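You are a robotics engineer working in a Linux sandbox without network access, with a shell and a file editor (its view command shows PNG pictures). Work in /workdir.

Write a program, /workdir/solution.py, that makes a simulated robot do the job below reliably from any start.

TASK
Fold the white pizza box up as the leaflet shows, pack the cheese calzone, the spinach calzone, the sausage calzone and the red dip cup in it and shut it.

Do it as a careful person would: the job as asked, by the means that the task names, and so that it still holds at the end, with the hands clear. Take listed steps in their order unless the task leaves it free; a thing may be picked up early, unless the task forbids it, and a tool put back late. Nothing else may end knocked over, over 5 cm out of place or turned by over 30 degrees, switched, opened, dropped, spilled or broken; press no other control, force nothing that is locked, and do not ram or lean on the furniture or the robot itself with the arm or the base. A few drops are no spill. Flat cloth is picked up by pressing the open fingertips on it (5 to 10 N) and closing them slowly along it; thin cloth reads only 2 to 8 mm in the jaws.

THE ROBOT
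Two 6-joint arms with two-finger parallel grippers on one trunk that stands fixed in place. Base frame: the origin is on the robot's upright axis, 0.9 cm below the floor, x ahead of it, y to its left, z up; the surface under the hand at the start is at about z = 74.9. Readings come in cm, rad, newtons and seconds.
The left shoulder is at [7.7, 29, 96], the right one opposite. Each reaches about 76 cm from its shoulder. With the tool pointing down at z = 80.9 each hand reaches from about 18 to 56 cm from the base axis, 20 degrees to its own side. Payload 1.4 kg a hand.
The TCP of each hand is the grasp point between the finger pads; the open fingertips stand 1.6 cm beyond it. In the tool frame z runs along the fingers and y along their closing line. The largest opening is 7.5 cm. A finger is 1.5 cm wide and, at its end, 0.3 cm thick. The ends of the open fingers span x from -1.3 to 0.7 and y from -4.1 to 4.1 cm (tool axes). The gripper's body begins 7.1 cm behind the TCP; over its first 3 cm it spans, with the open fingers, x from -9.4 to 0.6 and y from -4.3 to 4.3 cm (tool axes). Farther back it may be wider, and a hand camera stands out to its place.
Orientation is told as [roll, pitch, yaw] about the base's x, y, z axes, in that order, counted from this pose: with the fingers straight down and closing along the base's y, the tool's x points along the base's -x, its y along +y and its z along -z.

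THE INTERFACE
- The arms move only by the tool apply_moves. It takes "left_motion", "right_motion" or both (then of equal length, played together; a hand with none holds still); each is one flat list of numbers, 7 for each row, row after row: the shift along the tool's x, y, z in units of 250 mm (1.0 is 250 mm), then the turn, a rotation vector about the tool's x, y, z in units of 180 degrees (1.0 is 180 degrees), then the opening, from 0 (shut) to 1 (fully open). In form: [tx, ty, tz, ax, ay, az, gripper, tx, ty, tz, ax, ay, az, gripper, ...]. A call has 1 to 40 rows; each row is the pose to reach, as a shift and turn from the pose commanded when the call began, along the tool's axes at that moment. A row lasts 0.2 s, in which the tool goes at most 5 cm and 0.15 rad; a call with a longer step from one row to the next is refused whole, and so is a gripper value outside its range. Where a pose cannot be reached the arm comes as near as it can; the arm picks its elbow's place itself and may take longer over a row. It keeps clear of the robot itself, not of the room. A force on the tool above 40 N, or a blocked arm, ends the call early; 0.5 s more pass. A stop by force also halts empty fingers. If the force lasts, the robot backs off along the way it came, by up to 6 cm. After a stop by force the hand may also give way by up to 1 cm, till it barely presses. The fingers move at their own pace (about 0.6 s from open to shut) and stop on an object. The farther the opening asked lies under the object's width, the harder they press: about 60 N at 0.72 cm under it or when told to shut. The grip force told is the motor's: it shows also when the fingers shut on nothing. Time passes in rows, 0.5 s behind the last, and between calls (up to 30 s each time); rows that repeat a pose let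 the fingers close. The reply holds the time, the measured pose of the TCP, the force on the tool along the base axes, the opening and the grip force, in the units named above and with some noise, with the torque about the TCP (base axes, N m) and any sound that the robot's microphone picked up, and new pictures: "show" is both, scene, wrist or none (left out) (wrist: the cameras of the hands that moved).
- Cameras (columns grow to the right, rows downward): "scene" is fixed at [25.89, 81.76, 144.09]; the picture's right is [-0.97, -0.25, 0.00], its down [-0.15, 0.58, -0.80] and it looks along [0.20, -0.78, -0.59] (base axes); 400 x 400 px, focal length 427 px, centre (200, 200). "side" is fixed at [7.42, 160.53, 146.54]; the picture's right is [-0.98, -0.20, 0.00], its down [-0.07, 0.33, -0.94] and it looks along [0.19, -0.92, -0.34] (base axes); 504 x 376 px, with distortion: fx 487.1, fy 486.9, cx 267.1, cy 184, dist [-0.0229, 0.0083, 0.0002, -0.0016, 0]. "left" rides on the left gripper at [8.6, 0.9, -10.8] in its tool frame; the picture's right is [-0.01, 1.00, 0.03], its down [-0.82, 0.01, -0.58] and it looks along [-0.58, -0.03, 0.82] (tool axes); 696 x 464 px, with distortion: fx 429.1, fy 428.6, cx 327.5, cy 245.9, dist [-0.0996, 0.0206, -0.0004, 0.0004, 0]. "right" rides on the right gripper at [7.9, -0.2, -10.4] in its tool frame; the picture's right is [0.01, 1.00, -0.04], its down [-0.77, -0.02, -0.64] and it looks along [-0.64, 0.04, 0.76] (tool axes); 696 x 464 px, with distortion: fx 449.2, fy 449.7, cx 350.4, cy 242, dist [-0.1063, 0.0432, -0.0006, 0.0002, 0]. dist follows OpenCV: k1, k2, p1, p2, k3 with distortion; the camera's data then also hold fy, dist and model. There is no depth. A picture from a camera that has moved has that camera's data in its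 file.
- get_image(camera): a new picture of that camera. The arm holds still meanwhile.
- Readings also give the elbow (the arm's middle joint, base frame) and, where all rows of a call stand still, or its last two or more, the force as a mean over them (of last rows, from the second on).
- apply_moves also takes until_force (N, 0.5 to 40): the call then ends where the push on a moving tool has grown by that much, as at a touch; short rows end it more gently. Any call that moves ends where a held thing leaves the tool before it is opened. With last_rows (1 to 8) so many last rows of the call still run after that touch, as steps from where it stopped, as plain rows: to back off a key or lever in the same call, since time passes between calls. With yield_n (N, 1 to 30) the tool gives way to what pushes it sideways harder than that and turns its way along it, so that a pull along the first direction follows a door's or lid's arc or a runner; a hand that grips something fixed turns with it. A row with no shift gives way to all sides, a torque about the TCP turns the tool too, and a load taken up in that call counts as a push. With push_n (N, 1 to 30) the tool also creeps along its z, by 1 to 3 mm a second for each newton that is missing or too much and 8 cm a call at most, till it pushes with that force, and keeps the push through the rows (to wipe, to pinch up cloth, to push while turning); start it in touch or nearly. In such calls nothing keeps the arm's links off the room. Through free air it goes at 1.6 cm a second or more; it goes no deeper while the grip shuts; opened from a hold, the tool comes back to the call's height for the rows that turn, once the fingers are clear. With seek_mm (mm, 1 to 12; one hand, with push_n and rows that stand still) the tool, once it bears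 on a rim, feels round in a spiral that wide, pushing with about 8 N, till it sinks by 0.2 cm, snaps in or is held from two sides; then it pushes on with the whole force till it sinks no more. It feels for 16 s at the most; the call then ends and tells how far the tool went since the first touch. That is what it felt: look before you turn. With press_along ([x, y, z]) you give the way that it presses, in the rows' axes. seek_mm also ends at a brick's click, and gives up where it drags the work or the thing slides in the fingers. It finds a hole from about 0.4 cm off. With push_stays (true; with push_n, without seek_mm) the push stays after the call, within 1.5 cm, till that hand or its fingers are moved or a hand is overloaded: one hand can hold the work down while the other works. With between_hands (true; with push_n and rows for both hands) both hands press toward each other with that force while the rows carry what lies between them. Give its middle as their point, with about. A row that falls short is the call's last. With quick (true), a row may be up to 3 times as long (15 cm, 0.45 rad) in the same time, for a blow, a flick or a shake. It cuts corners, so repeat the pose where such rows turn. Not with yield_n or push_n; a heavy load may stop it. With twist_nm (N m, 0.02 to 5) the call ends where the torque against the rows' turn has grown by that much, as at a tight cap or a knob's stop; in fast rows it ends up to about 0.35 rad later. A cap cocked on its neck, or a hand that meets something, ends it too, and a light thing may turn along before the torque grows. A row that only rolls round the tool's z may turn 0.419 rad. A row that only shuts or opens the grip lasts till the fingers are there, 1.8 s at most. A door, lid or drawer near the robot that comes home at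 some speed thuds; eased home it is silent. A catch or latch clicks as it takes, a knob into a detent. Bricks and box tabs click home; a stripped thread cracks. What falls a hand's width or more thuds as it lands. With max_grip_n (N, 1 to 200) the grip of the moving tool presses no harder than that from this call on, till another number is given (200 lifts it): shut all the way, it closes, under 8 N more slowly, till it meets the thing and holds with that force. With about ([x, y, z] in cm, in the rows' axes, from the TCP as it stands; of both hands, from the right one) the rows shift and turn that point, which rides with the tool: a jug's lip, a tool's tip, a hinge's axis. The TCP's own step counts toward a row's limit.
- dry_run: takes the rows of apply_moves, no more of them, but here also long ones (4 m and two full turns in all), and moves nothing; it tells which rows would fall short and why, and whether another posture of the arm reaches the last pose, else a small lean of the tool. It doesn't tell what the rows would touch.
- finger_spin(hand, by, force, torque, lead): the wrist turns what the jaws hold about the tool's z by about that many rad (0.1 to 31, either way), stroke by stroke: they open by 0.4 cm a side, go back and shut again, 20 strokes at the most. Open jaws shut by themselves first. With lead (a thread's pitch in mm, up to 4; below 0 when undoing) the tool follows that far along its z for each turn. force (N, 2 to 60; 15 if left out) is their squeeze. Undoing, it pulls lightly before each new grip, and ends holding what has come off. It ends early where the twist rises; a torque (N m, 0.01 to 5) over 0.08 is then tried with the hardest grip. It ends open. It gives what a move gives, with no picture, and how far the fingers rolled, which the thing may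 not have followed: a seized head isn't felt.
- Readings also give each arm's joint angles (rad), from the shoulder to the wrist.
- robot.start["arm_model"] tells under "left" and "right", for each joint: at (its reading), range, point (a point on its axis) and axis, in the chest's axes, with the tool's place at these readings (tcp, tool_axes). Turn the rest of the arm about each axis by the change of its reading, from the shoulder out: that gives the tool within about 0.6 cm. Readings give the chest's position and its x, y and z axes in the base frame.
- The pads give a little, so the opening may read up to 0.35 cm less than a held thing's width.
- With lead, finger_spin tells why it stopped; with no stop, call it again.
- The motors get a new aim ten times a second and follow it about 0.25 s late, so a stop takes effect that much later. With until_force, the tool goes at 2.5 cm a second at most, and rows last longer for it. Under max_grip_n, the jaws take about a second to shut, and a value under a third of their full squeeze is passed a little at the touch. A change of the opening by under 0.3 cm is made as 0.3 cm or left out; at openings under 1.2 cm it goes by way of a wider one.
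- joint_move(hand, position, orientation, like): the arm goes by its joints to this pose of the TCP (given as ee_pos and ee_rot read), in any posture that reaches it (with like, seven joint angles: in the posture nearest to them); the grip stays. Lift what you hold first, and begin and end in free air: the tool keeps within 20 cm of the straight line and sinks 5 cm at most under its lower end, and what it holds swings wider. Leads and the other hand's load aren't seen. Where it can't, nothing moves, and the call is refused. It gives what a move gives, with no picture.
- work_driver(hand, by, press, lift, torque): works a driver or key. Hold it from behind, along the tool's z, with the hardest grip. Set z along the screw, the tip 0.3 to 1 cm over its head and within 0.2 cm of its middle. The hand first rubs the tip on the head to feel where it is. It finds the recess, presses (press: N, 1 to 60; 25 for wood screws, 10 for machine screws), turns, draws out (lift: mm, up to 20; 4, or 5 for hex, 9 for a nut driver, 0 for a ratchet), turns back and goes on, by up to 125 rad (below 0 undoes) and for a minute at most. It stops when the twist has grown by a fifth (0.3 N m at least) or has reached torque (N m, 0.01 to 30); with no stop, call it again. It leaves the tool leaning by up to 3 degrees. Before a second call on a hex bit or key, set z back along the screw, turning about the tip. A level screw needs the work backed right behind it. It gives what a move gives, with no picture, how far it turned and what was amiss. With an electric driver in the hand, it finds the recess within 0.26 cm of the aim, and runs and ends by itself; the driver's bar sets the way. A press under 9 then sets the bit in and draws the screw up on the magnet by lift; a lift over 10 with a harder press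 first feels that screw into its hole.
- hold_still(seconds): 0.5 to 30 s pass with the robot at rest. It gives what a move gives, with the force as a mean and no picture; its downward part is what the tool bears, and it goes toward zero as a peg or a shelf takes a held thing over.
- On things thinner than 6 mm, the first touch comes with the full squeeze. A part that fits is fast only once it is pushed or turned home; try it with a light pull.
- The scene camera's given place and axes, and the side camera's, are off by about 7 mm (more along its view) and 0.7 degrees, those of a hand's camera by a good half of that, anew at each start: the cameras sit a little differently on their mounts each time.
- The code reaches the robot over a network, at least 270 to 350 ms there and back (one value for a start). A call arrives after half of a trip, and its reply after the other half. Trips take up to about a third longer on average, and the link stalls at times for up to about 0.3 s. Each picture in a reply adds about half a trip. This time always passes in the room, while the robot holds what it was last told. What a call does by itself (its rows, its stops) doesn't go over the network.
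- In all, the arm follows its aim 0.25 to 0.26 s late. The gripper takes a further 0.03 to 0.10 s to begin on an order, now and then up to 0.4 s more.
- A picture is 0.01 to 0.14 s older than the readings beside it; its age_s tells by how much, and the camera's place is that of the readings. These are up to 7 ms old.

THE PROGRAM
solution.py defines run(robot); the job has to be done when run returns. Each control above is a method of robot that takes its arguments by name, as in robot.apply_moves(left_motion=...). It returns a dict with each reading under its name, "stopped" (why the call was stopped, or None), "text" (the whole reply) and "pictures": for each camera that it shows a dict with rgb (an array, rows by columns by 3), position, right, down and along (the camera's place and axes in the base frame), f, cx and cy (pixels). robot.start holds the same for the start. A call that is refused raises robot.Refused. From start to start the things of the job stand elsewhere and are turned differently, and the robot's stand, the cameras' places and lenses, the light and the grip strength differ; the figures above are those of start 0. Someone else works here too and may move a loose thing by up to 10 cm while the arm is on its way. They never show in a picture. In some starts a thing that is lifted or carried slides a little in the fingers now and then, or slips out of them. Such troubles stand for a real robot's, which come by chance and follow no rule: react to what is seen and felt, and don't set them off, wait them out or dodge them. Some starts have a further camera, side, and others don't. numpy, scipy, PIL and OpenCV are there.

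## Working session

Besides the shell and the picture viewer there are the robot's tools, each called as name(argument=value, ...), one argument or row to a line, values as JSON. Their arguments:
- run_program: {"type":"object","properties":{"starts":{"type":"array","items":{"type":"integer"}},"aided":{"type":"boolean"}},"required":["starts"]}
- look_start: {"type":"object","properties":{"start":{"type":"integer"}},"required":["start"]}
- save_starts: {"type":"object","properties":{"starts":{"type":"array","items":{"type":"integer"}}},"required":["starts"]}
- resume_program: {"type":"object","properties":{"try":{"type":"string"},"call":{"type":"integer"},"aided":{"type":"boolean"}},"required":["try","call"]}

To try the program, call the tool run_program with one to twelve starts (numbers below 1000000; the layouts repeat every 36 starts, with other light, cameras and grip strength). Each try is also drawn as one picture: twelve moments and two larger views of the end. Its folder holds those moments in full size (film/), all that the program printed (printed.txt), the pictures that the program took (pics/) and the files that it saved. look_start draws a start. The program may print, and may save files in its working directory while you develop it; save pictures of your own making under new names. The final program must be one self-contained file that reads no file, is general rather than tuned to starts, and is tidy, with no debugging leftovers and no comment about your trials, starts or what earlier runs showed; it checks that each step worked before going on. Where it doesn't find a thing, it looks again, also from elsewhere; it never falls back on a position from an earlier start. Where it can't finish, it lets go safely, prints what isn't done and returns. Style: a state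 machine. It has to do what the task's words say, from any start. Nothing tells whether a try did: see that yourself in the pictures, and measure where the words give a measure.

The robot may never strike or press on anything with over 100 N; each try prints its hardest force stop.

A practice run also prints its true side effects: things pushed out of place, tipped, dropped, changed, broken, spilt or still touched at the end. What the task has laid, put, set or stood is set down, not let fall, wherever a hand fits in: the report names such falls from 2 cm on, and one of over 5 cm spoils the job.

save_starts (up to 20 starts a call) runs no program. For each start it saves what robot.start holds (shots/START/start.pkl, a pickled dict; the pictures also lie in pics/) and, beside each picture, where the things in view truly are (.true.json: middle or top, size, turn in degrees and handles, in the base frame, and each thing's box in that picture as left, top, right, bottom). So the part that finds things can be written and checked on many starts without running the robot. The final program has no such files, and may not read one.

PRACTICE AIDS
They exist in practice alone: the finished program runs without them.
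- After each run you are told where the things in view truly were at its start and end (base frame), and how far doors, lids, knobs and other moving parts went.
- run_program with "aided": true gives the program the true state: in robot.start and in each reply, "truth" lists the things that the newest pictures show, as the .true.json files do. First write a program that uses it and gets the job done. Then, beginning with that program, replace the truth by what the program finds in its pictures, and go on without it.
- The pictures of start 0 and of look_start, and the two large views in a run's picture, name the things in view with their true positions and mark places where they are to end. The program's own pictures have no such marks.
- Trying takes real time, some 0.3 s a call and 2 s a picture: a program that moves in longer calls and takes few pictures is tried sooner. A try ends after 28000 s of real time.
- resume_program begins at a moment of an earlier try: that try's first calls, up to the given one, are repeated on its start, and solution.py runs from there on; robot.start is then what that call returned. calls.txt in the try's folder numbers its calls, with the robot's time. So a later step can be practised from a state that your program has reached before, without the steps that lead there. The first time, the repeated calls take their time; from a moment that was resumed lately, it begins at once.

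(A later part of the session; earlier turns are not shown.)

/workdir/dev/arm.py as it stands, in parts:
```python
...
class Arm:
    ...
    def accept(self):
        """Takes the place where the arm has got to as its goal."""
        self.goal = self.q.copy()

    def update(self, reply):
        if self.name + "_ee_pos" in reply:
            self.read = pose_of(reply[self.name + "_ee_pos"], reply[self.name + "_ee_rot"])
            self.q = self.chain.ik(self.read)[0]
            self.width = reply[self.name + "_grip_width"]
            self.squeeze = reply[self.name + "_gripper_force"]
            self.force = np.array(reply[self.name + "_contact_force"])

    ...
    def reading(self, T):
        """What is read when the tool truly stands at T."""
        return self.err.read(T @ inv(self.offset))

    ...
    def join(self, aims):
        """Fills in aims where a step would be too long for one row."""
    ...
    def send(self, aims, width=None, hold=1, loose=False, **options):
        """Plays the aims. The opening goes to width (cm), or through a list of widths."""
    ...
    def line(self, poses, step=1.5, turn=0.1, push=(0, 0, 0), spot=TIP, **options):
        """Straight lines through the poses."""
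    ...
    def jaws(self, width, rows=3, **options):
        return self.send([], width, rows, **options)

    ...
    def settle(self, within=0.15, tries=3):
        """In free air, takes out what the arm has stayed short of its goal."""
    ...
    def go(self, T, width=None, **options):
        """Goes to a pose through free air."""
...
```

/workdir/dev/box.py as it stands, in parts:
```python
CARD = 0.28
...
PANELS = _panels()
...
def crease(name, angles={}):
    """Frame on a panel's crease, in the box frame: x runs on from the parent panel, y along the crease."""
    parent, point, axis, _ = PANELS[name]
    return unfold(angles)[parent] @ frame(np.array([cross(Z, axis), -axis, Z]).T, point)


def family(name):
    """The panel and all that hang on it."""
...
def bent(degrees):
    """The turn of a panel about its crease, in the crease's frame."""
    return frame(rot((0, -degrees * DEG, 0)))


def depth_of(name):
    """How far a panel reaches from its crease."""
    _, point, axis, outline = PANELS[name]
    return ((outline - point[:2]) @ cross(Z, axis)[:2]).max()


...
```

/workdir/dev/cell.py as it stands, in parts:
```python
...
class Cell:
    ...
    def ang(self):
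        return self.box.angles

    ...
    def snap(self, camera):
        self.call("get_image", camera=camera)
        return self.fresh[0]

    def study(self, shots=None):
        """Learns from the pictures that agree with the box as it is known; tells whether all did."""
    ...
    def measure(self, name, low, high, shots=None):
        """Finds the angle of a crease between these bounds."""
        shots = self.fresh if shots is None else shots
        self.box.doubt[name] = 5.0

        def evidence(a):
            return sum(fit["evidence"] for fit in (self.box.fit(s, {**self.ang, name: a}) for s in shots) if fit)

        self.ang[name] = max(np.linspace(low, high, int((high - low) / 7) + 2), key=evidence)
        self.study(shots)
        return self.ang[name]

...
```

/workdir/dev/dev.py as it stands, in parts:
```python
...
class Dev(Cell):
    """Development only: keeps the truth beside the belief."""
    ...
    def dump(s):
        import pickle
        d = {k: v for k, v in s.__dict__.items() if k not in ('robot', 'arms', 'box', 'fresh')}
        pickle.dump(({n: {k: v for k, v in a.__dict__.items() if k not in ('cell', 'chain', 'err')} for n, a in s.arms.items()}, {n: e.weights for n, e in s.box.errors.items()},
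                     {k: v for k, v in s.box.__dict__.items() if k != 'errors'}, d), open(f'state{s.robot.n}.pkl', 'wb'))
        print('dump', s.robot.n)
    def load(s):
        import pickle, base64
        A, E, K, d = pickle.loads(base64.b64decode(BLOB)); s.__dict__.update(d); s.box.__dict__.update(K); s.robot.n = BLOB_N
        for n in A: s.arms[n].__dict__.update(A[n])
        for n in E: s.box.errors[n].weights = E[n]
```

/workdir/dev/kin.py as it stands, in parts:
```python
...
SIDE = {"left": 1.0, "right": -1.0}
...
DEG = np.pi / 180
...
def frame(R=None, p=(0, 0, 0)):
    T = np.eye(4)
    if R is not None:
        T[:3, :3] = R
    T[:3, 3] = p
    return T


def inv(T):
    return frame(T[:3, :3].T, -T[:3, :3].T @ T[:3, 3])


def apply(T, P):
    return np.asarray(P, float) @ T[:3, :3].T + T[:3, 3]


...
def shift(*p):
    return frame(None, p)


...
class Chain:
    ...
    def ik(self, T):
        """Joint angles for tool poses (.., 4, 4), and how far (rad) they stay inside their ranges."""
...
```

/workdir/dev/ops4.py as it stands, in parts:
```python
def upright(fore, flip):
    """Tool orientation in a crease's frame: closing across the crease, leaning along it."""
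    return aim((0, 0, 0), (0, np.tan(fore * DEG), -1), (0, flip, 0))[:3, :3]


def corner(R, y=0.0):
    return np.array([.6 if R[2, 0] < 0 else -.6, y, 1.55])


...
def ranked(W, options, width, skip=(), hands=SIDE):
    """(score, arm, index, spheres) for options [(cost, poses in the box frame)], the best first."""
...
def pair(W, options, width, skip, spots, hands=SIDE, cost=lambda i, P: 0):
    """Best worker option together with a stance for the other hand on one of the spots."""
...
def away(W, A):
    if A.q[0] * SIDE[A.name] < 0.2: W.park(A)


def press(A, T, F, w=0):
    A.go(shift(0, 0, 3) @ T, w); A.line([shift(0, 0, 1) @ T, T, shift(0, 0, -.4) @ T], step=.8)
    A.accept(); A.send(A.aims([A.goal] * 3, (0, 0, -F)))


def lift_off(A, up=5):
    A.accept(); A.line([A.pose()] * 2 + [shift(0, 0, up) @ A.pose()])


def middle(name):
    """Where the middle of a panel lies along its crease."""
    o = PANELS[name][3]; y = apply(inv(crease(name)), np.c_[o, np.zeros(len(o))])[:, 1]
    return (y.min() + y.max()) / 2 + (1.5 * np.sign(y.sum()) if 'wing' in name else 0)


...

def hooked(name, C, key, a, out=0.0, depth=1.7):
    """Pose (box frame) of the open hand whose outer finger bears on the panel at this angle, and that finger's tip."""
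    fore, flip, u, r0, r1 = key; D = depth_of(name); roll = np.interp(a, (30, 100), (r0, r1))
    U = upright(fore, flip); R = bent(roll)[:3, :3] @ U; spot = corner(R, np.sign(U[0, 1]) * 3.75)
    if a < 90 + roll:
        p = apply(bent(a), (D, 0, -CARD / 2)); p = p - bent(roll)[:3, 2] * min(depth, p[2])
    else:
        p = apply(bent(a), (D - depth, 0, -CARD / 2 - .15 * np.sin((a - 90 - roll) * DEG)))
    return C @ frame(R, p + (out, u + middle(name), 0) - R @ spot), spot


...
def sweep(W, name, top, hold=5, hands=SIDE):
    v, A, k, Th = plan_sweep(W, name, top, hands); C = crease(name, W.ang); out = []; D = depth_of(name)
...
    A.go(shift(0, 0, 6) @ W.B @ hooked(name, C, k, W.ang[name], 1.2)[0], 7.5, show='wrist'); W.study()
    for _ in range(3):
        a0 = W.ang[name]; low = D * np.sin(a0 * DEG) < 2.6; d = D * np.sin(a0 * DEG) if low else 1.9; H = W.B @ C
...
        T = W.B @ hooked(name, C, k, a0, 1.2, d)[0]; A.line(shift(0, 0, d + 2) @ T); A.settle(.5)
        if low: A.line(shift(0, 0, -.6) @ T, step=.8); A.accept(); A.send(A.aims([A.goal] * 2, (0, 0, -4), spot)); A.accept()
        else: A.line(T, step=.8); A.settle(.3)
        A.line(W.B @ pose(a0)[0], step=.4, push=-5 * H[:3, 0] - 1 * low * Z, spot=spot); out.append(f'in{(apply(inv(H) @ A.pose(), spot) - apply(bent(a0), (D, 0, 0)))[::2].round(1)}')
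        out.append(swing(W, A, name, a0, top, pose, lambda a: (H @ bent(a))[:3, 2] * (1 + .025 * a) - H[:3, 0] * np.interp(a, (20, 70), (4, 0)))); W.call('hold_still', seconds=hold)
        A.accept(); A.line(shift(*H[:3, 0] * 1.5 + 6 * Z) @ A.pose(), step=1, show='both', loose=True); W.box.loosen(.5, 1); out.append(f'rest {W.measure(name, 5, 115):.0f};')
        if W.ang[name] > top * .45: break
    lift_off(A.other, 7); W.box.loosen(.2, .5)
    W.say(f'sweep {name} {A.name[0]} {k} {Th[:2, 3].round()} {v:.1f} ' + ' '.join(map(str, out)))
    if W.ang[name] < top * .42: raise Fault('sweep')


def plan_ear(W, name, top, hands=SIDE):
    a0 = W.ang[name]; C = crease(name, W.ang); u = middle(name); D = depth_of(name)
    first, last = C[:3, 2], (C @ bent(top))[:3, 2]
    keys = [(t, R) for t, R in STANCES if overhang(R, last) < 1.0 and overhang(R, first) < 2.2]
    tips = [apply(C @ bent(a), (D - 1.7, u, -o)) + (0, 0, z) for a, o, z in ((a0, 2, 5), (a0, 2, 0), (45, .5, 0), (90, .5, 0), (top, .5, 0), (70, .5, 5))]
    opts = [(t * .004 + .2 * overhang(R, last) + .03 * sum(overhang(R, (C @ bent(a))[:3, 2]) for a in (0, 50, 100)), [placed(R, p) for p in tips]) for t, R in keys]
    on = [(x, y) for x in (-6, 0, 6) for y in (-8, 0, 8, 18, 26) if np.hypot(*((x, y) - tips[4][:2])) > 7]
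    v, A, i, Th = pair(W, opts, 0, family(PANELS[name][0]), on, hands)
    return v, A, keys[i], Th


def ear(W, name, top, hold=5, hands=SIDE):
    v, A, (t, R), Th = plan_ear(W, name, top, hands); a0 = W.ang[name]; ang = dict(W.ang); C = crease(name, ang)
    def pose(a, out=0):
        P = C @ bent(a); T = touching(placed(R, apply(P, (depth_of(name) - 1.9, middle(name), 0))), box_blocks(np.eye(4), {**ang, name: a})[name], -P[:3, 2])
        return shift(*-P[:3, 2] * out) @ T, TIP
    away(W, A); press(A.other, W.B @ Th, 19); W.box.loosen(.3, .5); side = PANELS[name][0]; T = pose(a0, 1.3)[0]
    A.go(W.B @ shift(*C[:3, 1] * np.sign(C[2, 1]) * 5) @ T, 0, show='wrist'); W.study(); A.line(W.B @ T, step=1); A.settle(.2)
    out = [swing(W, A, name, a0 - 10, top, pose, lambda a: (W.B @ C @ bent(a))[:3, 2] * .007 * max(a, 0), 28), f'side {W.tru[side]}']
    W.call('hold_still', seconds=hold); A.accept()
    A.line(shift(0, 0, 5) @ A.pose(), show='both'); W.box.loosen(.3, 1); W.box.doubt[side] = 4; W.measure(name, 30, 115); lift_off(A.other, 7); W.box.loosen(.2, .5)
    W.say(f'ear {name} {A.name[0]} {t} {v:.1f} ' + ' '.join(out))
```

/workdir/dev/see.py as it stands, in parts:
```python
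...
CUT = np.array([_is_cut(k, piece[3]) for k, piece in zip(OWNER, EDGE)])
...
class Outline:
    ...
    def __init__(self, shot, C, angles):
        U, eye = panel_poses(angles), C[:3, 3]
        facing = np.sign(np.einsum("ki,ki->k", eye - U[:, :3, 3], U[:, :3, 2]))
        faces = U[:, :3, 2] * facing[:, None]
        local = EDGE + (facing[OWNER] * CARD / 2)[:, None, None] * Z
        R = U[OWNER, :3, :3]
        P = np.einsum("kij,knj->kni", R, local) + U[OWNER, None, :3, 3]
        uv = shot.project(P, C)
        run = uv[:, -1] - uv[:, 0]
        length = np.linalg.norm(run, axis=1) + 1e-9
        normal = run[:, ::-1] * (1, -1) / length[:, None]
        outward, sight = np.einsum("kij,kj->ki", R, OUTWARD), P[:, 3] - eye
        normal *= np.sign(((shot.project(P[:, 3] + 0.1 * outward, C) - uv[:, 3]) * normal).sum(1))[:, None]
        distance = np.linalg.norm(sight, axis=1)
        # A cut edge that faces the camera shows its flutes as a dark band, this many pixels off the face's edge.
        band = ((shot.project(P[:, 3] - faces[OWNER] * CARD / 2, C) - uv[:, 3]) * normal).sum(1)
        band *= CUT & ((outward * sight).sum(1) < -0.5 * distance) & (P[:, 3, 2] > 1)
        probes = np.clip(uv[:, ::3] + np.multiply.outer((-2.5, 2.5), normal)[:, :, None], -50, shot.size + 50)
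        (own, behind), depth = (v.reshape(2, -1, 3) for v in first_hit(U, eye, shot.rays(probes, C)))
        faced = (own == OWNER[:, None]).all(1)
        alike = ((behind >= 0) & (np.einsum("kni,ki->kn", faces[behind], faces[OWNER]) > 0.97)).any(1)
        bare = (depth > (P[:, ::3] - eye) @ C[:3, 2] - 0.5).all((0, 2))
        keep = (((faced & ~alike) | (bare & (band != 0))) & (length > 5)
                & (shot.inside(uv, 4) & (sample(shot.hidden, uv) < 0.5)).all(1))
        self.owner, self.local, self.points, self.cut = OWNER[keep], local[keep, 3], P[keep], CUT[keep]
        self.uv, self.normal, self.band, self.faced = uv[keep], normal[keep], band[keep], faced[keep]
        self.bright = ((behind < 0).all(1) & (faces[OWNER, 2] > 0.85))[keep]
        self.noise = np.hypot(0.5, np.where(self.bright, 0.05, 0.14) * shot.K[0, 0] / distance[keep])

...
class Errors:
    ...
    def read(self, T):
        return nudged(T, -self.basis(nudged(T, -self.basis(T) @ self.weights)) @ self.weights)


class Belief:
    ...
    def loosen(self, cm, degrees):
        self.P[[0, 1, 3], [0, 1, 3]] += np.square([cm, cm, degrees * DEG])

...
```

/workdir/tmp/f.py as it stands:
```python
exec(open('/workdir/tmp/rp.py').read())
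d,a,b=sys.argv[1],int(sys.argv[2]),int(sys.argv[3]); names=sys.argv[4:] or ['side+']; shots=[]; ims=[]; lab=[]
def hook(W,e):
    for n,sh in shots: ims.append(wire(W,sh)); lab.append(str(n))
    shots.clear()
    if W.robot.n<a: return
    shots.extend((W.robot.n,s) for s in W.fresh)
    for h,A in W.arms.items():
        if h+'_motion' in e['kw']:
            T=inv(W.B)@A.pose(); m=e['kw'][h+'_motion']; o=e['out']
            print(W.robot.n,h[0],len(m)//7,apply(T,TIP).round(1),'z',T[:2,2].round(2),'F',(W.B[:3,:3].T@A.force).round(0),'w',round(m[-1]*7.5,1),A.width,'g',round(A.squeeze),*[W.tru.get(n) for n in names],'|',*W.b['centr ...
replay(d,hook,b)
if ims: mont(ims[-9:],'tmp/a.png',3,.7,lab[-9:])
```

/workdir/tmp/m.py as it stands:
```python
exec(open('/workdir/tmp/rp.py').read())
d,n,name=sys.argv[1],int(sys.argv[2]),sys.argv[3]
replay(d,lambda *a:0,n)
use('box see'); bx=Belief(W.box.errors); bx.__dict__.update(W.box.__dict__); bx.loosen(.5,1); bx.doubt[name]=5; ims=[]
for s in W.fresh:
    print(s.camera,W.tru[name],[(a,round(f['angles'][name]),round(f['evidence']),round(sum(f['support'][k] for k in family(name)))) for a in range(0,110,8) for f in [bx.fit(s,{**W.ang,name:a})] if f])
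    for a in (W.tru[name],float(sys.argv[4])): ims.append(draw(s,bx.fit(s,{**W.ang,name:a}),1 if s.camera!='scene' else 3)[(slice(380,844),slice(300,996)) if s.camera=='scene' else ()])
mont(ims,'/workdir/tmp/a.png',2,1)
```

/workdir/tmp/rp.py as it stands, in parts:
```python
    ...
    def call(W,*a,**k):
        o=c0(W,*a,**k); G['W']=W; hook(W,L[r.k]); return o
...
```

View /workdir/tmp/a.png

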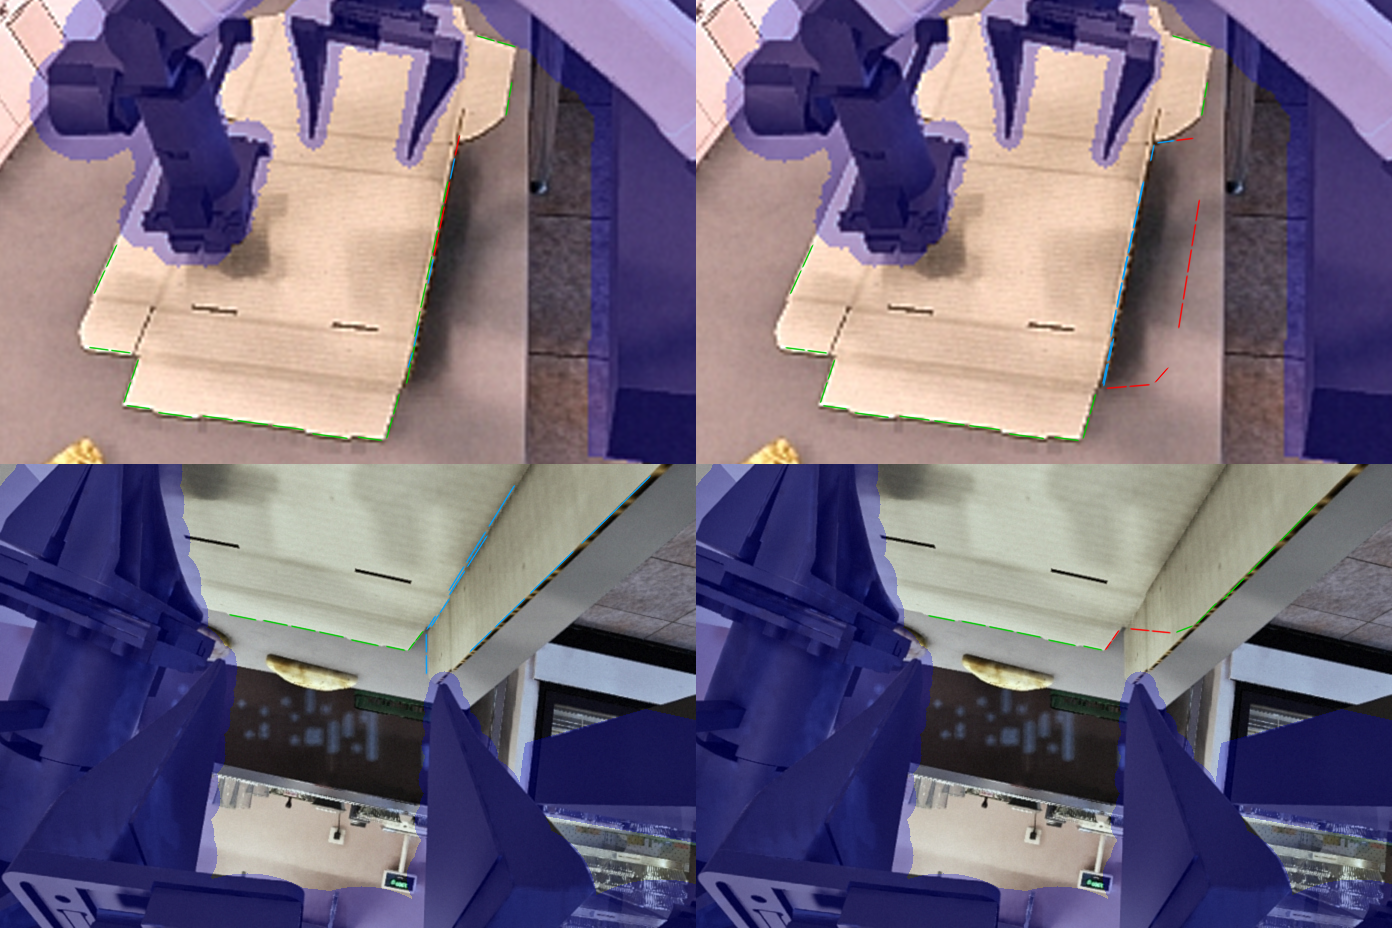

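```bash
cd /workdir && python3 - <<'E'
s=open('dev/see.py').read()
s=s.replace("band *= CUT & ((outward * sight).sum(1) < -0.5 * distance) & (P[:, 3, 2] > 1)","band *= CUT & ((outward * sight).sum(1) < 0) & (np.abs(band) > 0.7) & (P[:, 3, 2] > 1)")
open('dev/see.py','w').write(s)
s=open('dev/cell.py').read()
s=s.replace("""        shots = self.fresh if shots is None else shots
        self.box.doubt""","""        shots = [s for s in shots or self.fresh if s.camera in SIDE]
        self.box.doubt""")
open('dev/cell.py','w').write(s)
s=open('dev/ops4.py').read()
s=s.replace("A.accept(); A.line(shift(*H[:3, 0] * 1.5 + 6 * Z) @ A.pose(), step=1, show='both', loose=True);","A.accept(); A.line([shift(*H[:3, 0] * 1.5 + 4 * Z) @ A.pose(), shift(*H[:3, 0] * 3.5 + 6 * Z) @ W.B @ pose(80)[0]], step=1, show='wrist', loose=True);")
open('dev/ops4.py','w').write(s)
E
python3 tmp/m.py 038 40 side+ 57; ./mk kin cam box solid see arm cell dev ops4 e10
```

```text
scene 80.7 [(0, 0, 79, -20), (8, 8, 79, -20), (16, 19, 139, -4), (24, 30, 136, -2), (32, 35, 163, 26), (40, 35, 160, 23), (48, 56, 158, 24), (56, 56, 160, 24), (64, 64, 137, 0), (72, 72, 137, 0), (80, 80, 137, 0), (88, 88, 137, 0), (96, 96, 137, 0), (104, 104, 137, 0)]
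right 80.7 [(0, -7, 53, 23), (8, -9, 47, 19), (16, 4, 39, 25), (24, 23, 41, -15), (32, 33, 53, -3), (40, 40, 52, -3), (48, 45, 53, -2), (56, 57, 53, -3), (64, 77, 74, 27), (72, 79, 77, 27), (80, 80, 78, 27), (88, 80, 76, 27), (96, 81, 73, 27), (104, 111, 34, -1)]
```

run_program(
  starts=[18],
  aided=true,
)

```text
start 18: the program ran to its end; ended at 401 s after 162 calls; force stops 0; side effects: none; picture: runs/039_start18/film.png
truly, at the start (base frame, cm): white pizza box middle [39.9, 17.2, 74.6], turned 179.0 degrees; cheese calzone middle [41.4, 52.7, 75.5], turned -9.0 degrees; white pizza box inside top [39.9, 17.0, 74.7], turned 179.0 degrees; spinach calzone middle [53.3, 48.8, 75.5], turned 56.0 degrees; sausage calzone middle [35.0, -42.9, 75.5], turned 136.0 degrees; red dip cup middle [29.2, -29.8, 75.7], turned 164.0 degrees; white pizza box right front ear middle [27.4, 30.8, 74.6], turned to -0.0 degrees (shut 90.0, open 0.0); white pizza box right side middle [27.1, 17.5, 74.6], turned to 0.0 degrees (shut 90.0, open 0.0); white pizza box front wall middle [40.2, 30.5, 74.6], turned to -0.0 degrees (shut 90.0, open 0.0); white pizza box wall top middle [40.3, 33.5, 74.6], turned to -0.0 degrees (shut 90.0, open 0.0); white pizza box inner wall middle [40.4, 36.4, 74.6], turned to 0.0 degrees (shut 90.0, open 0.0); white pizza box lid flap middle [39.0, -21.3, 74.6], turned to 0.0 degrees (shut 90.0, open 0.0); white pizza box right back ear middle [26.8, 4.3, 74.6], turned to 0.0 degrees (shut 90.0, open 0.0); white pizza box left front ear middle [53.0, 30.1, 74.6], turned to -0.0 degrees (shut 90.0, open 0.0); white pizza box back wall middle [39.6, 3.9, 74.6], turned to -0.0 degrees (shut 90.0, open 0.0); white pizza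 box left side middle [52.7, 16.9, 74.6], turned to 0.0 degrees (shut 90.0, open 0.0)
truly, at the end (base frame, cm): white pizza box middle [36.9, 17.2, 74.6], turned -177.0 degrees; cheese calzone middle [41.4, 52.7, 75.5], turned -9.0 degrees; white pizza box inside top [36.9, 17.0, 74.7], turned -177.0 degrees; spinach calzone middle [53.3, 48.8, 75.5], turned 56.0 degrees; sausage calzone middle [35.0, -42.9, 75.5], turned 136.0 degrees; red dip cup middle [29.2, -29.8, 75.7], turned 164.0 degrees; white pizza box left back ear middle [45.7, 7.1, 78.0], turned to 86.2 degrees (shut 90.0, open 0.0); white pizza box front wall middle [36.2, 30.5, 74.6], turned to 0.0 degrees (shut 90.0, open 0.0); white pizza box right front ear middle [28.3, 26.8, 78.0], turned to 96.7 degrees (shut 90.0, open 0.0); white pizza box left side middle [47.9, 17.7, 77.1], turned to 70.8 degrees (shut 90.0, open 0.0); white pizza box wall top middle [36.1, 33.5, 74.6], turned to 0.8 degrees (shut 90.0, open 0.0); white pizza box left front ear middle [46.9, 30.9, 77.2], turned to 7.3 degrees (shut 90.0, open 0.0); white pizza box inner wall middle [36.0, 36.4, 74.7], turned to 0.9 degrees (shut 90.0, open 0.0); white pizza box back wall middle [37.5, 3.9, 74.6], turned to 0.0 degrees (shut 90.0, open 0.0); white pizza box right side middle [26.0, 16.7, 77.1], turned to 72.9 degrees (shut 90.0, open 0.0); white pizza box right back ear middle [29.3, 6.5, 78.0], turned to 91.3 degrees (shut 90.0, open 0.0)
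truly, parts that move: white pizza box right front ear turns from 90 (shut) to 0 (open) degrees: -0 at the start, -5.8 to 165.1 on the way, 96.7 at the end; white pizza box right side turns from 90 (shut) to 0 (open) degrees: 0 at the start, 0 to 137.5 on the way, 72.9 at the end; white pizza box front wall turns from 90 (shut) to 0 (open) degrees: -0 at the start, -8.5 to -0 on the way, 0 at the end; white pizza box wall top turns from 90 (shut) to 0 (open) degrees: -0 at the start, -0 to 1.9 on the way, 0.8 at the end; white pizza box inner wall turns from 90 (shut) to 0 (open) degrees: 0 at the start, 0 to 1.5 on the way, 0.9 at the end; white pizza box lid flap turns from 90 (shut) to 0 (open) degrees: 0 at the start, 0 to 0.1 on the way, 0.1 at the end; white pizza box right back ear turns from 90 (shut) to 0 (open) degrees: 0 at the start, -5.8 to 155.5 on the way, 91.3 at the end; white pizza box left front ear turns from 90 (shut) to 0 (open) degrees: -0 at the start, -6.1 to 20.9 on the way, 7.3 at the end
[21] pinch side+ l (0, -1, 0, 36) 0.5 i[-1.6 -0.1  0.4] w5.13 g5 o-0.0 4.67 peak 34.4 side+=12 | 40.3 17.2 179.0 
[43] sweep side+ r (-40, 1, 0, -3, -5) [-6.  0.] 0.7 in[-0.3 -1.2]  30:25/0.3 39:32/0.2 48:40/0.1 55:47/0.1 65:59/0.1 76:71/0.0 97:91/0.3 123:120/1.1 145:136/0.7 x0.1 rest 80; side+=80 | 40.4 17.2 179.0 
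[56] pinch side- l (0, 1, 0, 36) 0.5 i[-2.3  0.1  0.6] w4.99 g0 o-0.5 4.65 peak -0.0 side+=80 | 39.0 17.2 180.0 
[67] pinch side- l (0, 1, 0, 36) 0.5 i[-1.6  0.   0.1] w5.08 g4 o-0.2 4.9 peak 35.9 side+=80 side-=11 | 37.7 17.4 -179.0 
[90] sweep side- l (-20, -1, 0, -10, -10) [6. 4.] 0.7 in[ 0.  -0.7]  26:22/0.1 41:36/0.2 51:46/0.2 58:54/0.3 67:62/0.3 77:73/0.3 84:79/0.3 93:87/0.0 103:96/0.0 129:121/0.2 142:136/0.2 x3.6 rest 75; side+=80 side-=80(75) | 37.5 17.5 -178.0 
dump 90
[107] ear front ear+ l 15 0.9  8:7/0.1 31:15/0.2 49:31/0.4 59:41/0.4 64:46/0.5 95:98/0.8 133:135/0.3 155:165/0.9 x0.9 side 74.1 fe+=97 side+=73(77) | 37.6 17.5 -178.0 
[125] ear front ear- l 0 1.0  9:4/0.0 28:11/0.2 44:14/0.4 52:16/0.4 66:21/0.9 87:10/1.5 94:8/1.6 99:8/1.6 x7.1 side 104.5 fe-=7(30) side-=80 | 36.9 17.2 -177.0 
[144] ear back ear+ l 0 0.9  16:6/0.3 38:18/0.2 61:44/0.2 86:78/0.1 111:112/0.4 137:141/0.2 153:156/0.1 x0.0 side 74.6 be+=91(96) fe+=97 side+=73 side-=80 | 36.9 17.2 -177.0 
[162] ear back ear- r 15 0.9  18:6/0.7 40:27/0.5 63:53/0.3 88:85/0.2 115:118/0.2 145:149/0.3 x0.0 side 73.2 be+=91(96) be-=86 fe+=97 fe-=7(30) side+=73 side-=71 | 36.9 17.2 -177.0 
dump 162
calls 162 cpu 11.5
```

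```bash
cd /workdir && python3 tmp/f.py 039 44 162 side- "front ear-" | cut -c1-120 | awk '($1>=46 && $1<=66) || ($1>=111 && $1<=124)'
```

```text
46 l 5 [-12.1  -0.7   1.8] z [0.06 0.  ] F [ 4. -1.  1.] w 7.5 7.47 g 0 0.0 -0.0 | 40.4 17.2  
47 l 2 [-12.1  -0.8   1.8] z [ 0.05 -0.  ] F [ 3. -2.  0.] w 7.5 7.47 g 0 0.0 -0.0 | 40.4 17.2  
48 l 2 [-12.4  -0.6   2.1] z [0.05 0.  ] F [ 8. -2.  1.] w 7.5 7.47 g 0 0.0 -0.0 | 40.4 17.2  
49 l 2 [-11.8  -0.8   1.6] z [ 0.07 -0.01] F [0. 0. 1.] w 7.5 7.47 g 0 0.0 -0.0 | 40.4 17.2  
50 l 6 [-11.7  -0.8   0.4] z [ 0.07 -0.01] F [-0.  0.  8.] w 7.5 7.45 g 0 -0.0 0.0 | 40.4 17.2  
51 l 3 [-11.7  -0.8   0.4] z [ 0.08 -0.  ] F [ 2.  1. 10.] w 7.5 7.45 g 0 -0.0 0.0 | 40.4 17.2  
52 l 9 [-12.3  -0.7   0.2] z [ 0.05 -0.  ] F [-1. -1.  7.] w 5.0 5.04 g 0 -0.0 0.0 | 40.0 17.1  
53 l 4 [-12.4  -0.7  -0. ] z [ 0.05 -0.  ] F [ 1.  2. 18.] w 5.0 4.99 g 0 -0.0 0.0 | 40.0 17.1  
54 l 18 [-11.3  -0.7   1.8] z [-0.54 -0.01] F [ 0.  3. 16.] w 4.7 4.65 g 0 -0.0 0.1 | 40.0 17.1  
55 l 4 [-11.7  -0.8   3.2] z [-0.56 -0.02] F [-1.  2. -3.] w 7.5 7.5 g 0 0.0 0.1 | 39.1 17.1  
56 l 11 [-12.1  -0.7   6.9] z [-0.01 -0.  ] F [ 8. -2.  1.] w 7.5 7.5 g 0 0.0 0.1 | 39.0 17.2  
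57 l 2 [-12.   -0.7   6.7] z [ 0.05 -0.  ] F [-5.  2.  1.] w 7.5 7.5 g 0 0.0 0.1 | 39.0 17.2  
58 l 5 [-12.1  -0.6   1.9] z [ 0.06 -0.  ] F [1. 0. 2.] w 7.5 7.5 g 0 0.0 0.1 | 39.0 17.2  
59 l 2 [-12.1  -0.7   1.8] z [ 0.06 -0.  ] F [3. 0. 2.] w 7.5 7.5 g 0 0.0 0.1 | 39.0 17.2  
60 l 2 [-12.3  -0.7   1.9] z [0.05 0.  ] F [ 7. -2.  1.] w 7.5 7.5 g 0 0.0 0.1 | 39.0 17.2  
61 l 6 [-12.4  -0.7   0.1] z [0.05 0.  ] F [0. 1. 4.] w 7.5 7.5 g 0 0.0 0.1 | 39.0 17.2  
62 l 3 [-12.4  -0.7  -0. ] z [0.05 0.  ] F [1. 0. 6.] w 7.5 7.5 g 0 0.0 0.1 | 39.0 17.2  
63 l 9 [-12.7  -0.7  -0. ] z [0.04 0.01] F [ 1. -1.  5.] w 5.0 5.08 g 4 1.0 0.0 | 38.8 17.1  
64 l 4 [-12.7  -0.7  -0.3] z [0.04 0.01] F [-3.  2. 16.] w 5.0 5.08 g 4 0.8 0.0 | 38.8 17.1  
65 l 18 [-11.6  -0.6   1.8] z [-0.54 -0.  ] F [ 2.  3. 18.] w 4.7 4.9 g 12 35.9 0.0 | 38.8 17.1  
66 l 4 [-11.6  -1.2   3.3] z [-0.55 -0.03] F [-1.  0. -3.] w 7.5 7.5 g 0 11.0 0.0 | 37.7 17.4  
111 r 4 [-5.  25.5 -0.6] z [0.01 0.01] F [ 0.  1. 19.] w 0.0 0.0 g 41 80.3 -0.8 | 37.6 17.5  
112 l 11 [-14.4 -13.6   6.7] z [0. 0.] F [7. 1. 0.] w 0.0 0.0 g 36 80.3 -0.8 | 37.6 17.5  
113 l 6 [-13.  -13.6   1.8] z [0.01 0.  ] F [-0.  1.  2.] w 0.0 0.0 g 36 80.3 -0.8 | 37.6 17.5  
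114 l 2 [-13.6 -13.7   2.1] z [-0.01  0.  ] F [6. 1. 1.] w 0.0 0.0 g 36 80.3 -0.8 | 37.6 17.5  
115 l 3 [-11.7 -13.9   2.8] z [-0.01 -0.  ] F [-7. -0. -0.] w 0.0 0.0 g 37 80.8 4.3 | 37.6 17.5  
116 l 3 [-10.5 -13.8   2.9] z [-0.02 -0.  ] F [-6.  0. -2.] w 0.0 0.0 g 36 91.3 10.6 | 37.6 17.5  
117 l 3 [ -9.5 -13.4   3.3] z [-0.03 -0.  ] F [-7. -2. -2.] w 0.0 0.0 g 37 100.0 13.6 | 37.6 17.5 1 
118 l 3 [ -9.1 -13.1   3.8] z [-0.05 -0.01] F [-7. -4. -2.] w 0.0 0.0 g 36 102.4 15.6 | 37.6 17.5 2 
119 l 3 [ -8.7 -12.1   3.9] z [-0.05  0.  ] F [-7. -6. -0.] w 0.0 0.0 g 36 101.4 20.9 | 37.2 17.3 2 
120 l 3 [ -8.5 -10.8   3.9] z [-0.05 -0.  ] F [-7. -4.  0.] w 0.0 0.0 g 37 104.9 9.9 | 36.9 17.2  
121 l 3 [ -8.5 -10.3   4. ] z [-0.05 -0.03] F [-5. -9.  0.] w 0.0 0.0 g 36 104.4 7.9 | 36.9 17.2  
122 l 3 [ -8.4 -10.1   4. ] z [-0.05 -0.02] F [  3. -11.   1.] w 0.0 0.0 g 36 104.5 7.9 | 36.9 17.2  
124 l 5 [-8.2 -9.7  8.8] z [-0.05 -0.01] F [ 0.  0. -3.] w 0.0 0.0 g 36 80.4 7.4 | 36.9 17.2  
```

View /workdir/tmp/a.png

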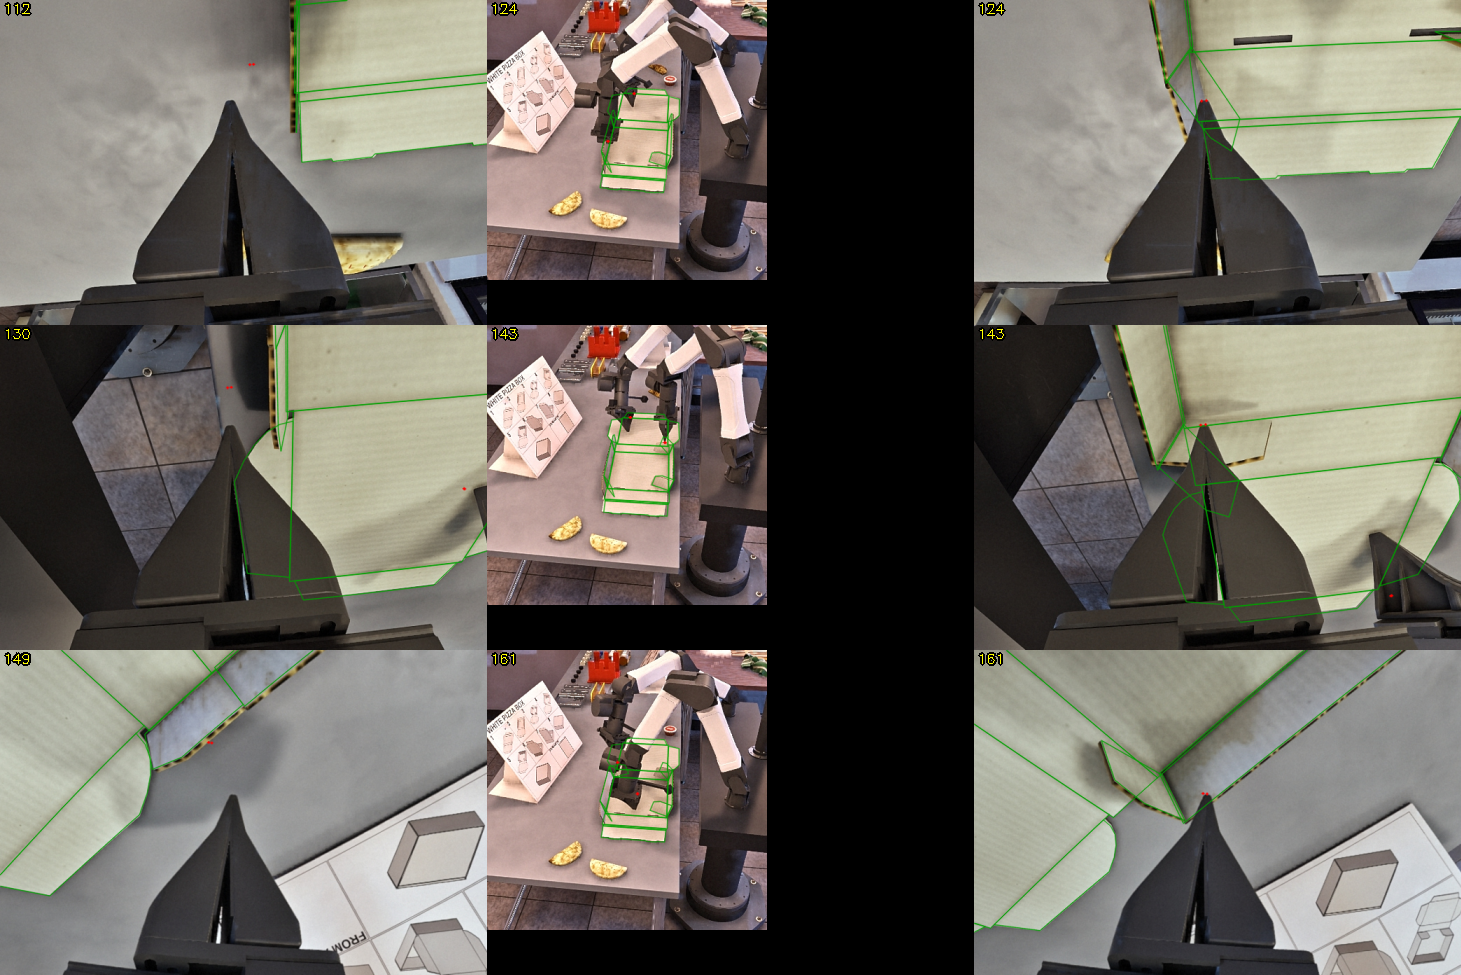

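```bash
cd /workdir && python3 - <<'E'
s=open('dev/ops4.py').read()
a=s.index("def hooked("); b=s.index("def plan_ear(")
s=s[:a]+'''def panel_at(name, a):
    """Frame, in its crease's frame, of the panel that is pushed when this fold has got to a degrees."""
    if name != 'front': return bent(a)
    front = np.interp(a, (30, 60, 90, 115, 145), (0, 5, 30, 60, 90)); half = (a - front) / 2
    return bent(front) @ shift(5.31, 0, 0) @ bent(half) @ shift(.68, 0, 0) @ bent(half)


def reach_of(name):
    return 5.27 if name in ('front', 'inner') else depth_of(name)


def hooked(name, C, key, a, out=0.0, depth=1.7):
    """Pose (box frame) of the open hand whose outer finger bears on the panel at this angle, and that finger's tip."""
    fore, flip, u, r0, r1 = key; D = reach_of(name); roll = np.interp(a, (30, 100), (r0, r1))
    U = upright(fore, flip); R = bent(roll)[:3, :3] @ U; spot = corner(R, np.sign(U[0, 1]) * 3.75)
    if a < 90 + roll:
        p = apply(panel_at(name, a), (D, 0, -CARD / 2)); p = p - bent(roll)[:3, 2] * min(depth, p[2])
    else:
        p = apply(panel_at(name, a), (D - depth, 0, -CARD / 2 - .15 * np.sin((a - 90 - roll) * DEG)))
    return C @ frame(R, p + (out, u + middle(name), 0) - R @ spot), spot


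def hold_spots(name):
    return [(x, y) for x in (-6, 0, 6) for y in ((18, 22, 26, 30, 34) if PANELS[name][0] == 'lid' else (4, 8, 18) if name == 'front' else (-8, -4, 0, 4, 8))]


def slope(W, name):
    return sum(W.ang[n] for n in family(name)) if name == 'front' else W.ang[name]


def plan_sweep(W, name, top, hands=SIDE):
    a0 = slope(W, name); C = crease(name, W.ang)
    keys = [(f, s, u, *r) for f in range(-40, 41, 10) for s in (1, -1) for u in ((0, -2.5, 2.5) if name == 'front' else (0, -3, 3, -6, 6)) for r in ((-20, -20), (-10, -10), (-3, -5), (-3, 15), (-10, 0)) if r[1] < 0 or top < 155]
    opts = [(abs(k[0]) * .005 + abs(k[2]) * .02 + .1 * (k[3] > -5), [shift(0, 0, z) @ hooked(name, C, k, a, o)[0] for a, o, z in ((a0, 1.2, 5), (a0, 1.2, 0), (90, 0, 0), (top, 0, 0), (80, 3.5, 6))]) for k in keys]
    v, A, i, Th = pair(W, opts, 7.5, family(name), hold_spots(name), hands, lambda i, P: .04 * np.abs(apply(inv(C), P)[:, 1] - middle(name) - keys[i][2]))
    return v, A, keys[i], Th


def swing(W, A, name, start, end, pose, push, lead=20):
    """Pushes a panel round its crease, each step from where the hand has truly got to."""
    H = W.B @ crease(name, W.ang); grid = np.arange(start, end + 8, 1.0); spot = pose(start)[1]; log = ''
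    track = np.array([apply(inv(H) @ W.B @ pose(a)[0], spot)[::2] for a in grid]); a, extra = start, 0.0
    while a < end - 5 and extra < 7:
        aims = []; A.accept(); to = min(a + lead, end + 4)
        for x in np.linspace(a, to, 4)[1:]:
            aims += A.aims(A.chain.ik(A.reading(W.B @ pose(x)[0])[None])[0], push(a + 5) + extra * (H @ bent(a))[:3, 2], spot)
        A.send(aims, hold=0, loose=True)
        off = np.linalg.norm(track - apply(inv(H) @ A.pose(), spot)[::2], axis=1); a = grid[off.argmin()]
        extra = max(0, extra + np.clip((to - a - 6) / 8, -1, 1.5)); log += f' {a:.0f}:' + ','.join(f'{W.tru[n]:.0f}' for n in (family(name) if name == 'front' else (name, PANELS[name][0]) if 'ear' in name else [name]))
    return log + f' x{extra:.1f}'


def sweep(W, name, top, hold=5, hands=SIDE):
    v, A, k, Th = plan_sweep(W, name, top, hands); C = crease(name, W.ang); out = []; D = reach_of(name)
    away(W, A); press(A.other, W.B @ Th, 19); W.box.loosen(.3, .5)
    A.go(shift(0, 0, 6) @ W.B @ hooked(name, C, k, slope(W, name), 1.2)[0], 7.5, show='wrist'); W.study()
    for _ in range(3):
        a0 = slope(W, name); low = D * np.sin(a0 * DEG) < 2.6; d = D * np.sin(a0 * DEG) if low else 1.9; H = W.B @ C
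        pose = lambda a: hooked(name, C, k, a, 0, np.interp(a, (90, 125), (d, 1.9))); spot = pose(0)[1]
        T = W.B @ hooked(name, C, k, a0, 1.2, d)[0]; A.line(shift(0, 0, d + 2) @ T); A.settle(.5)
        if low: A.line(shift(0, 0, -.6) @ T, step=.8); A.accept(); A.send(A.aims([A.goal] * 2, (0, 0, -4), spot)); A.accept()
        else: A.line(T, step=.8); A.settle(.3)
        A.line(W.B @ pose(a0)[0], step=.4, push=-5 * H[:3, 0] - 1 * low * Z, spot=spot)
        out.append(swing(W, A, name, a0, top, pose, lambda a: (H @ bent(a))[:3, 2] * (1 + .025 * a * (name != 'front')) - H[:3, 0] * np.interp(a, (20, 70), (4, 0)))); W.call('hold_still', seconds=hold)
        A.accept(); A.line([shift(*H[:3, 0] * 1.5 + 4 * Z) @ A.pose(), shift(*H[:3, 0] * 3.5 + 6 * Z) @ W.B @ pose(80)[0]], step=1, show='wrist', loose=True); W.box.loosen(.5, 1)
        if name == 'front': W.ang.update(rim=15, inner=15); W.box.doubt.update(rim=5, inner=8)
        out.append(f'rest {W.measure(name, 5, 115):.0f};')
        if slope(W, name) > top * .35: break
    if name != 'front': lift_off(A.other, 7); W.box.loosen(.2, .5)
    W.say(f'sweep {name} {A.name[0]} {k} {Th[:2, 3].round()} {v:.1f} ' + ' '.join(map(str, out)))
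    return A


def straddled(key, a, w=None, r=3.8):
    """Pose (box frame), opening and leading tip of the hand that rolls the inner wall in while it backs the front wall."""
    fore, flip, u, lean = key; lean = np.interp(a, (200, 260), (lean, 0)); U = upright(fore, flip); R = bent(-lean)[:3, :3] @ U
    p = apply(panel_at('front', a), (r, 0, -CARD / 2)); w = w or (.15 - p[0]) / np.cos(lean * DEG)
    spot = corner(R, -np.sign(U[0, 1]) * w / 2)
    return crease('front') @ frame(R, p + (0, u, 0) - R @ spot), spot, w


def roll_in(W, A):
    keys = list(itertools.product(range(-30, 31, 10), (1, -1), (0, -2, 2), (18, 12))); H = W.B @ crease('front')
    first = lambda k: shift(0, -3.5, 1.5) @ straddled(k, 95, 7.5)[0]
    opts = [(abs(k[0]) * .005 + abs(k[2]) * .02 + (18 - k[3]) * .03, [shift(0, 0, 4) @ first(k), first(k), straddled(k, 145, 7.5)[0], straddled(k, 185)[0], straddled(k, 268)[0]]) for k in keys]
    v, A, i, _ = ranked(W, opts, 6, family('front'), [A.name])[0]; k = keys[i]
    A.go(W.B @ opts[i][1][0], 7.5, show='wrist'); W.study(); A.line(W.B @ first(k)); A.settle(.4)
    log = swing(W, A, 'front', 90, 185, lambda a: straddled(k, a, 7.5)[:2], lambda a: (H @ bent(a))[:3, 2] * 1.5)
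    say = lambda t: W.say(t, A, only=family('front') + ['side+', 'side-', 'front ear+', 'front ear-']); say(f'roll {k} {v:.1f}' + log)
    for steps, push in (([(187, w) for w in np.linspace(7.5, straddled(k, 187)[2], 8)[1:]], -2 * Z), ([(a, None) for a in (200, 210, 218, 225, 231)], -2 * Z), ([(a, None) for a in range(237, 262, 6)], -1 * Z)):
        P = [straddled(k, *s) for s in steps]; A.accept()
        A.line([W.B @ p[0] for p in P], 9, 1, push, width=[p[2] for p in P], loose=True, show='both'); say('step')
    A.accept(); A.line(W.B @ straddled(k, 261, r=4.6)[0], loose=True); say('down')
    for w in (1.25, .9, .5): A.jaws(w, loose=True, show='both'); say(f'sq {A.squeeze}')
    A.jaws(3, loose=True); say('open'); lift_off(A, 8); W.snap(A.name); say('up')


'''+s[b:]
s=s.replace("apply(P, (depth_of(name) - 1.9, middle(name), 0))","apply(P, (depth_of(name) - np.interp(a, (40, 100), (1.3, 1.9)), middle(name), 0)) - (0, 0, np.interp(a, (40, 100), (1.5, .5)))")
s=s.replace("W.measure(name, 30, 115); lift_off","W.measure(name, 0, 115); lift_off").replace("A.line(shift(0, 0, 5) @ A.pose(), show='both'); W.box.loosen(.3, 1)","A.line(shift(0, 0, 6) @ A.pose(), show='wrist'); W.box.loosen(.3, 1)")
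open('dev/ops4.py','w').write(s)
E
cat > dev/e11.py <<'E'
def tries(W, f, *a, **k):
    for _ in range(3):
        try:
            if f(W, *a, **k): return
        except Fault as e:
            print(str(e)[:100])
            for A in W.arms.values(): lift_off(A)


def main(robot):
    W = Dev(robot); W.load()
    for name in ('front ear+', 'front ear-', 'back ear+', 'back ear-'):
        ear(W, name, 140)
    W.dump()
    tries(W, pinch, 'inner')
    A = sweep(W, 'front', 170)
    W.dump()
    roll_in(W, A)
E
./blob 039 90; ./mk kin cam box solid see arm cell dev blob ops4 e11
```

```text
(no output)
```

resume_program(
  try="039_start18",
  call=90,
  aided=true,
)

```text
start 18: the program ran to its end; ended at 251 s after 5 calls; force stops 0; side effects: calzone box lid is still touched; picture: runs/040_start18/film.png
truly, at the start (base frame, cm): white pizza box middle [39.9, 17.2, 74.6], turned 179.0 degrees; cheese calzone middle [41.4, 52.7, 75.5], turned -9.0 degrees; white pizza box inside top [39.9, 17.0, 74.7], turned 179.0 degrees; spinach calzone middle [53.3, 48.8, 75.5], turned 56.0 degrees; sausage calzone middle [35.0, -42.9, 75.5], turned 136.0 degrees; red dip cup middle [29.2, -29.8, 75.7], turned 164.0 degrees; white pizza box right front ear middle [27.4, 30.8, 74.6], turned to -0.0 degrees (shut 90.0, open 0.0); white pizza box right side middle [27.1, 17.5, 74.6], turned to 0.0 degrees (shut 90.0, open 0.0); white pizza box front wall middle [40.2, 30.5, 74.6], turned to -0.0 degrees (shut 90.0, open 0.0); white pizza box wall top middle [40.3, 33.5, 74.6], turned to -0.0 degrees (shut 90.0, open 0.0); white pizza box inner wall middle [40.4, 36.4, 74.6], turned to 0.0 degrees (shut 90.0, open 0.0); white pizza box lid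 flap middle [39.0, -21.3, 74.6], turned to 0.0 degrees (shut 90.0, open 0.0); white pizza box right back ear middle [26.8, 4.3, 74.6], turned to 0.0 degrees (shut 90.0, open 0.0); white pizza box left front ear middle [53.0, 30.1, 74.6], turned to -0.0 degrees (shut 90.0, open 0.0); white pizza box back wall middle [39.6, 3.9, 74.6], turned to -0.0 degrees (shut 90.0, open 0.0); white pizza box left side middle [52.7, 16.9, 74.6], turned to 0.0 degrees (shut 90.0, open 0.0)
truly, at the end (base frame, cm): white pizza box middle [37.5, 17.5, 74.6], turned -178.0 degrees; cheese calzone middle [41.4, 52.7, 75.5], turned -9.0 degrees; white pizza box inside top [37.5, 17.3, 74.7], turned -178.0 degrees; spinach calzone middle [53.3, 48.8, 75.5], turned 56.0 degrees; sausage calzone middle [35.0, -42.9, 75.5], turned 136.0 degrees; red dip cup middle [29.2, -29.8, 75.7], turned 164.0 degrees; white pizza box lid middle [38.3, -8.6, 74.6], turned to 0.0 degrees (shut 90.0, open 0.0); white pizza box right front ear middle [26.4, 30.4, 77.2], turned to -0.8 degrees (shut 90.0, open 0.0); white pizza box left lid wing middle [50.1, -8.6, 74.6], turned to 0.0 degrees (shut 90.0, open 0.0); white pizza box left back ear middle [48.5, 4.6, 77.2], turned to -0.8 degrees (shut 90.0, open 0.0); white pizza box back wall middle [37.9, 4.2, 74.6], turned to -0.0 degrees (shut 90.0, open 0.0); white pizza box lid flap middle [38.7, -20.9, 74.6], turned to 0.0 degrees (shut 90.0, open 0.0); white pizza box right side middle [26.8, 17.2, 77.2], turned to 79.8 degrees (shut 90.0, open 0.0); white pizza box front wall middle [37.0, 30.8, 74.6], turned to 0.0 degrees (shut 90.0, open 0.0); white pizza box wall top middle [36.9, 33.8, 74.6], turned to -0.0 degrees (shut 90.0, open 0.0);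 white pizza box right lid wing middle [26.5, -9.3, 74.6], turned to 0.0 degrees (shut 90.0, open 0.0)
truly, parts that move: white pizza box right front ear turns from 90 (shut) to 0 (open) degrees: -0 at the start, -5.8 to -0 on the way, -0.8 at the end; white pizza box right side turns from 90 (shut) to 0 (open) degrees: 0 at the start, 0 to 137.5 on the way, 79.8 at the end; white pizza box front wall turns from 90 (shut) to 0 (open) degrees: -0 at the start, -0 to -0 on the way, 0 at the end; white pizza box wall top turns from 90 (shut) to 0 (open) degrees: -0 at the start, -0 to -0 on the way, -0 at the end; white pizza box inner wall turns from 90 (shut) to 0 (open) degrees: 0 at the start, 0 to 0 on the way, 0 at the end; white pizza box lid flap turns from 90 (shut) to 0 (open) degrees: 0 at the start, 0 to 0 on the way, 0 at the end; white pizza box right back ear turns from 90 (shut) to 0 (open) degrees: 0 at the start, -5.8 to 0 on the way, -0.8 at the end; white pizza box left front ear turns from 90 (shut) to 0 (open) degrees: -0 at the start, -6.1 to 0.1 on the way, -0.8 at the end
    ear(W, name, 140)
  File "solution.py", line 1293, in ear
    A.go(W.B @ shift(*C[:3, 1] * np.sign(C[2, 1]) * 5) @ T, 0, show='wrist'); W.study(); A.line(W.B @ T, step=1); A.settle(.2)
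  File "solution.py", line 855, in go
    return self.send(self.aims(Q), width, **options)
  File "solution.py", line 811, in send
    raise Fault(f"{self.name} arm: " + (reply["stopped"] or reply["text"].split("out of reach")[1][:150]))
<run_path>.Fault: left arm: , approached as far as the arm can: row 11 (row 11: the arm would meet the robot's body; short by 0.7 cm and 0.035 rad)
right_ee_pos: [43.8, -7.45, 76
calls 95 cpu 0.3
```

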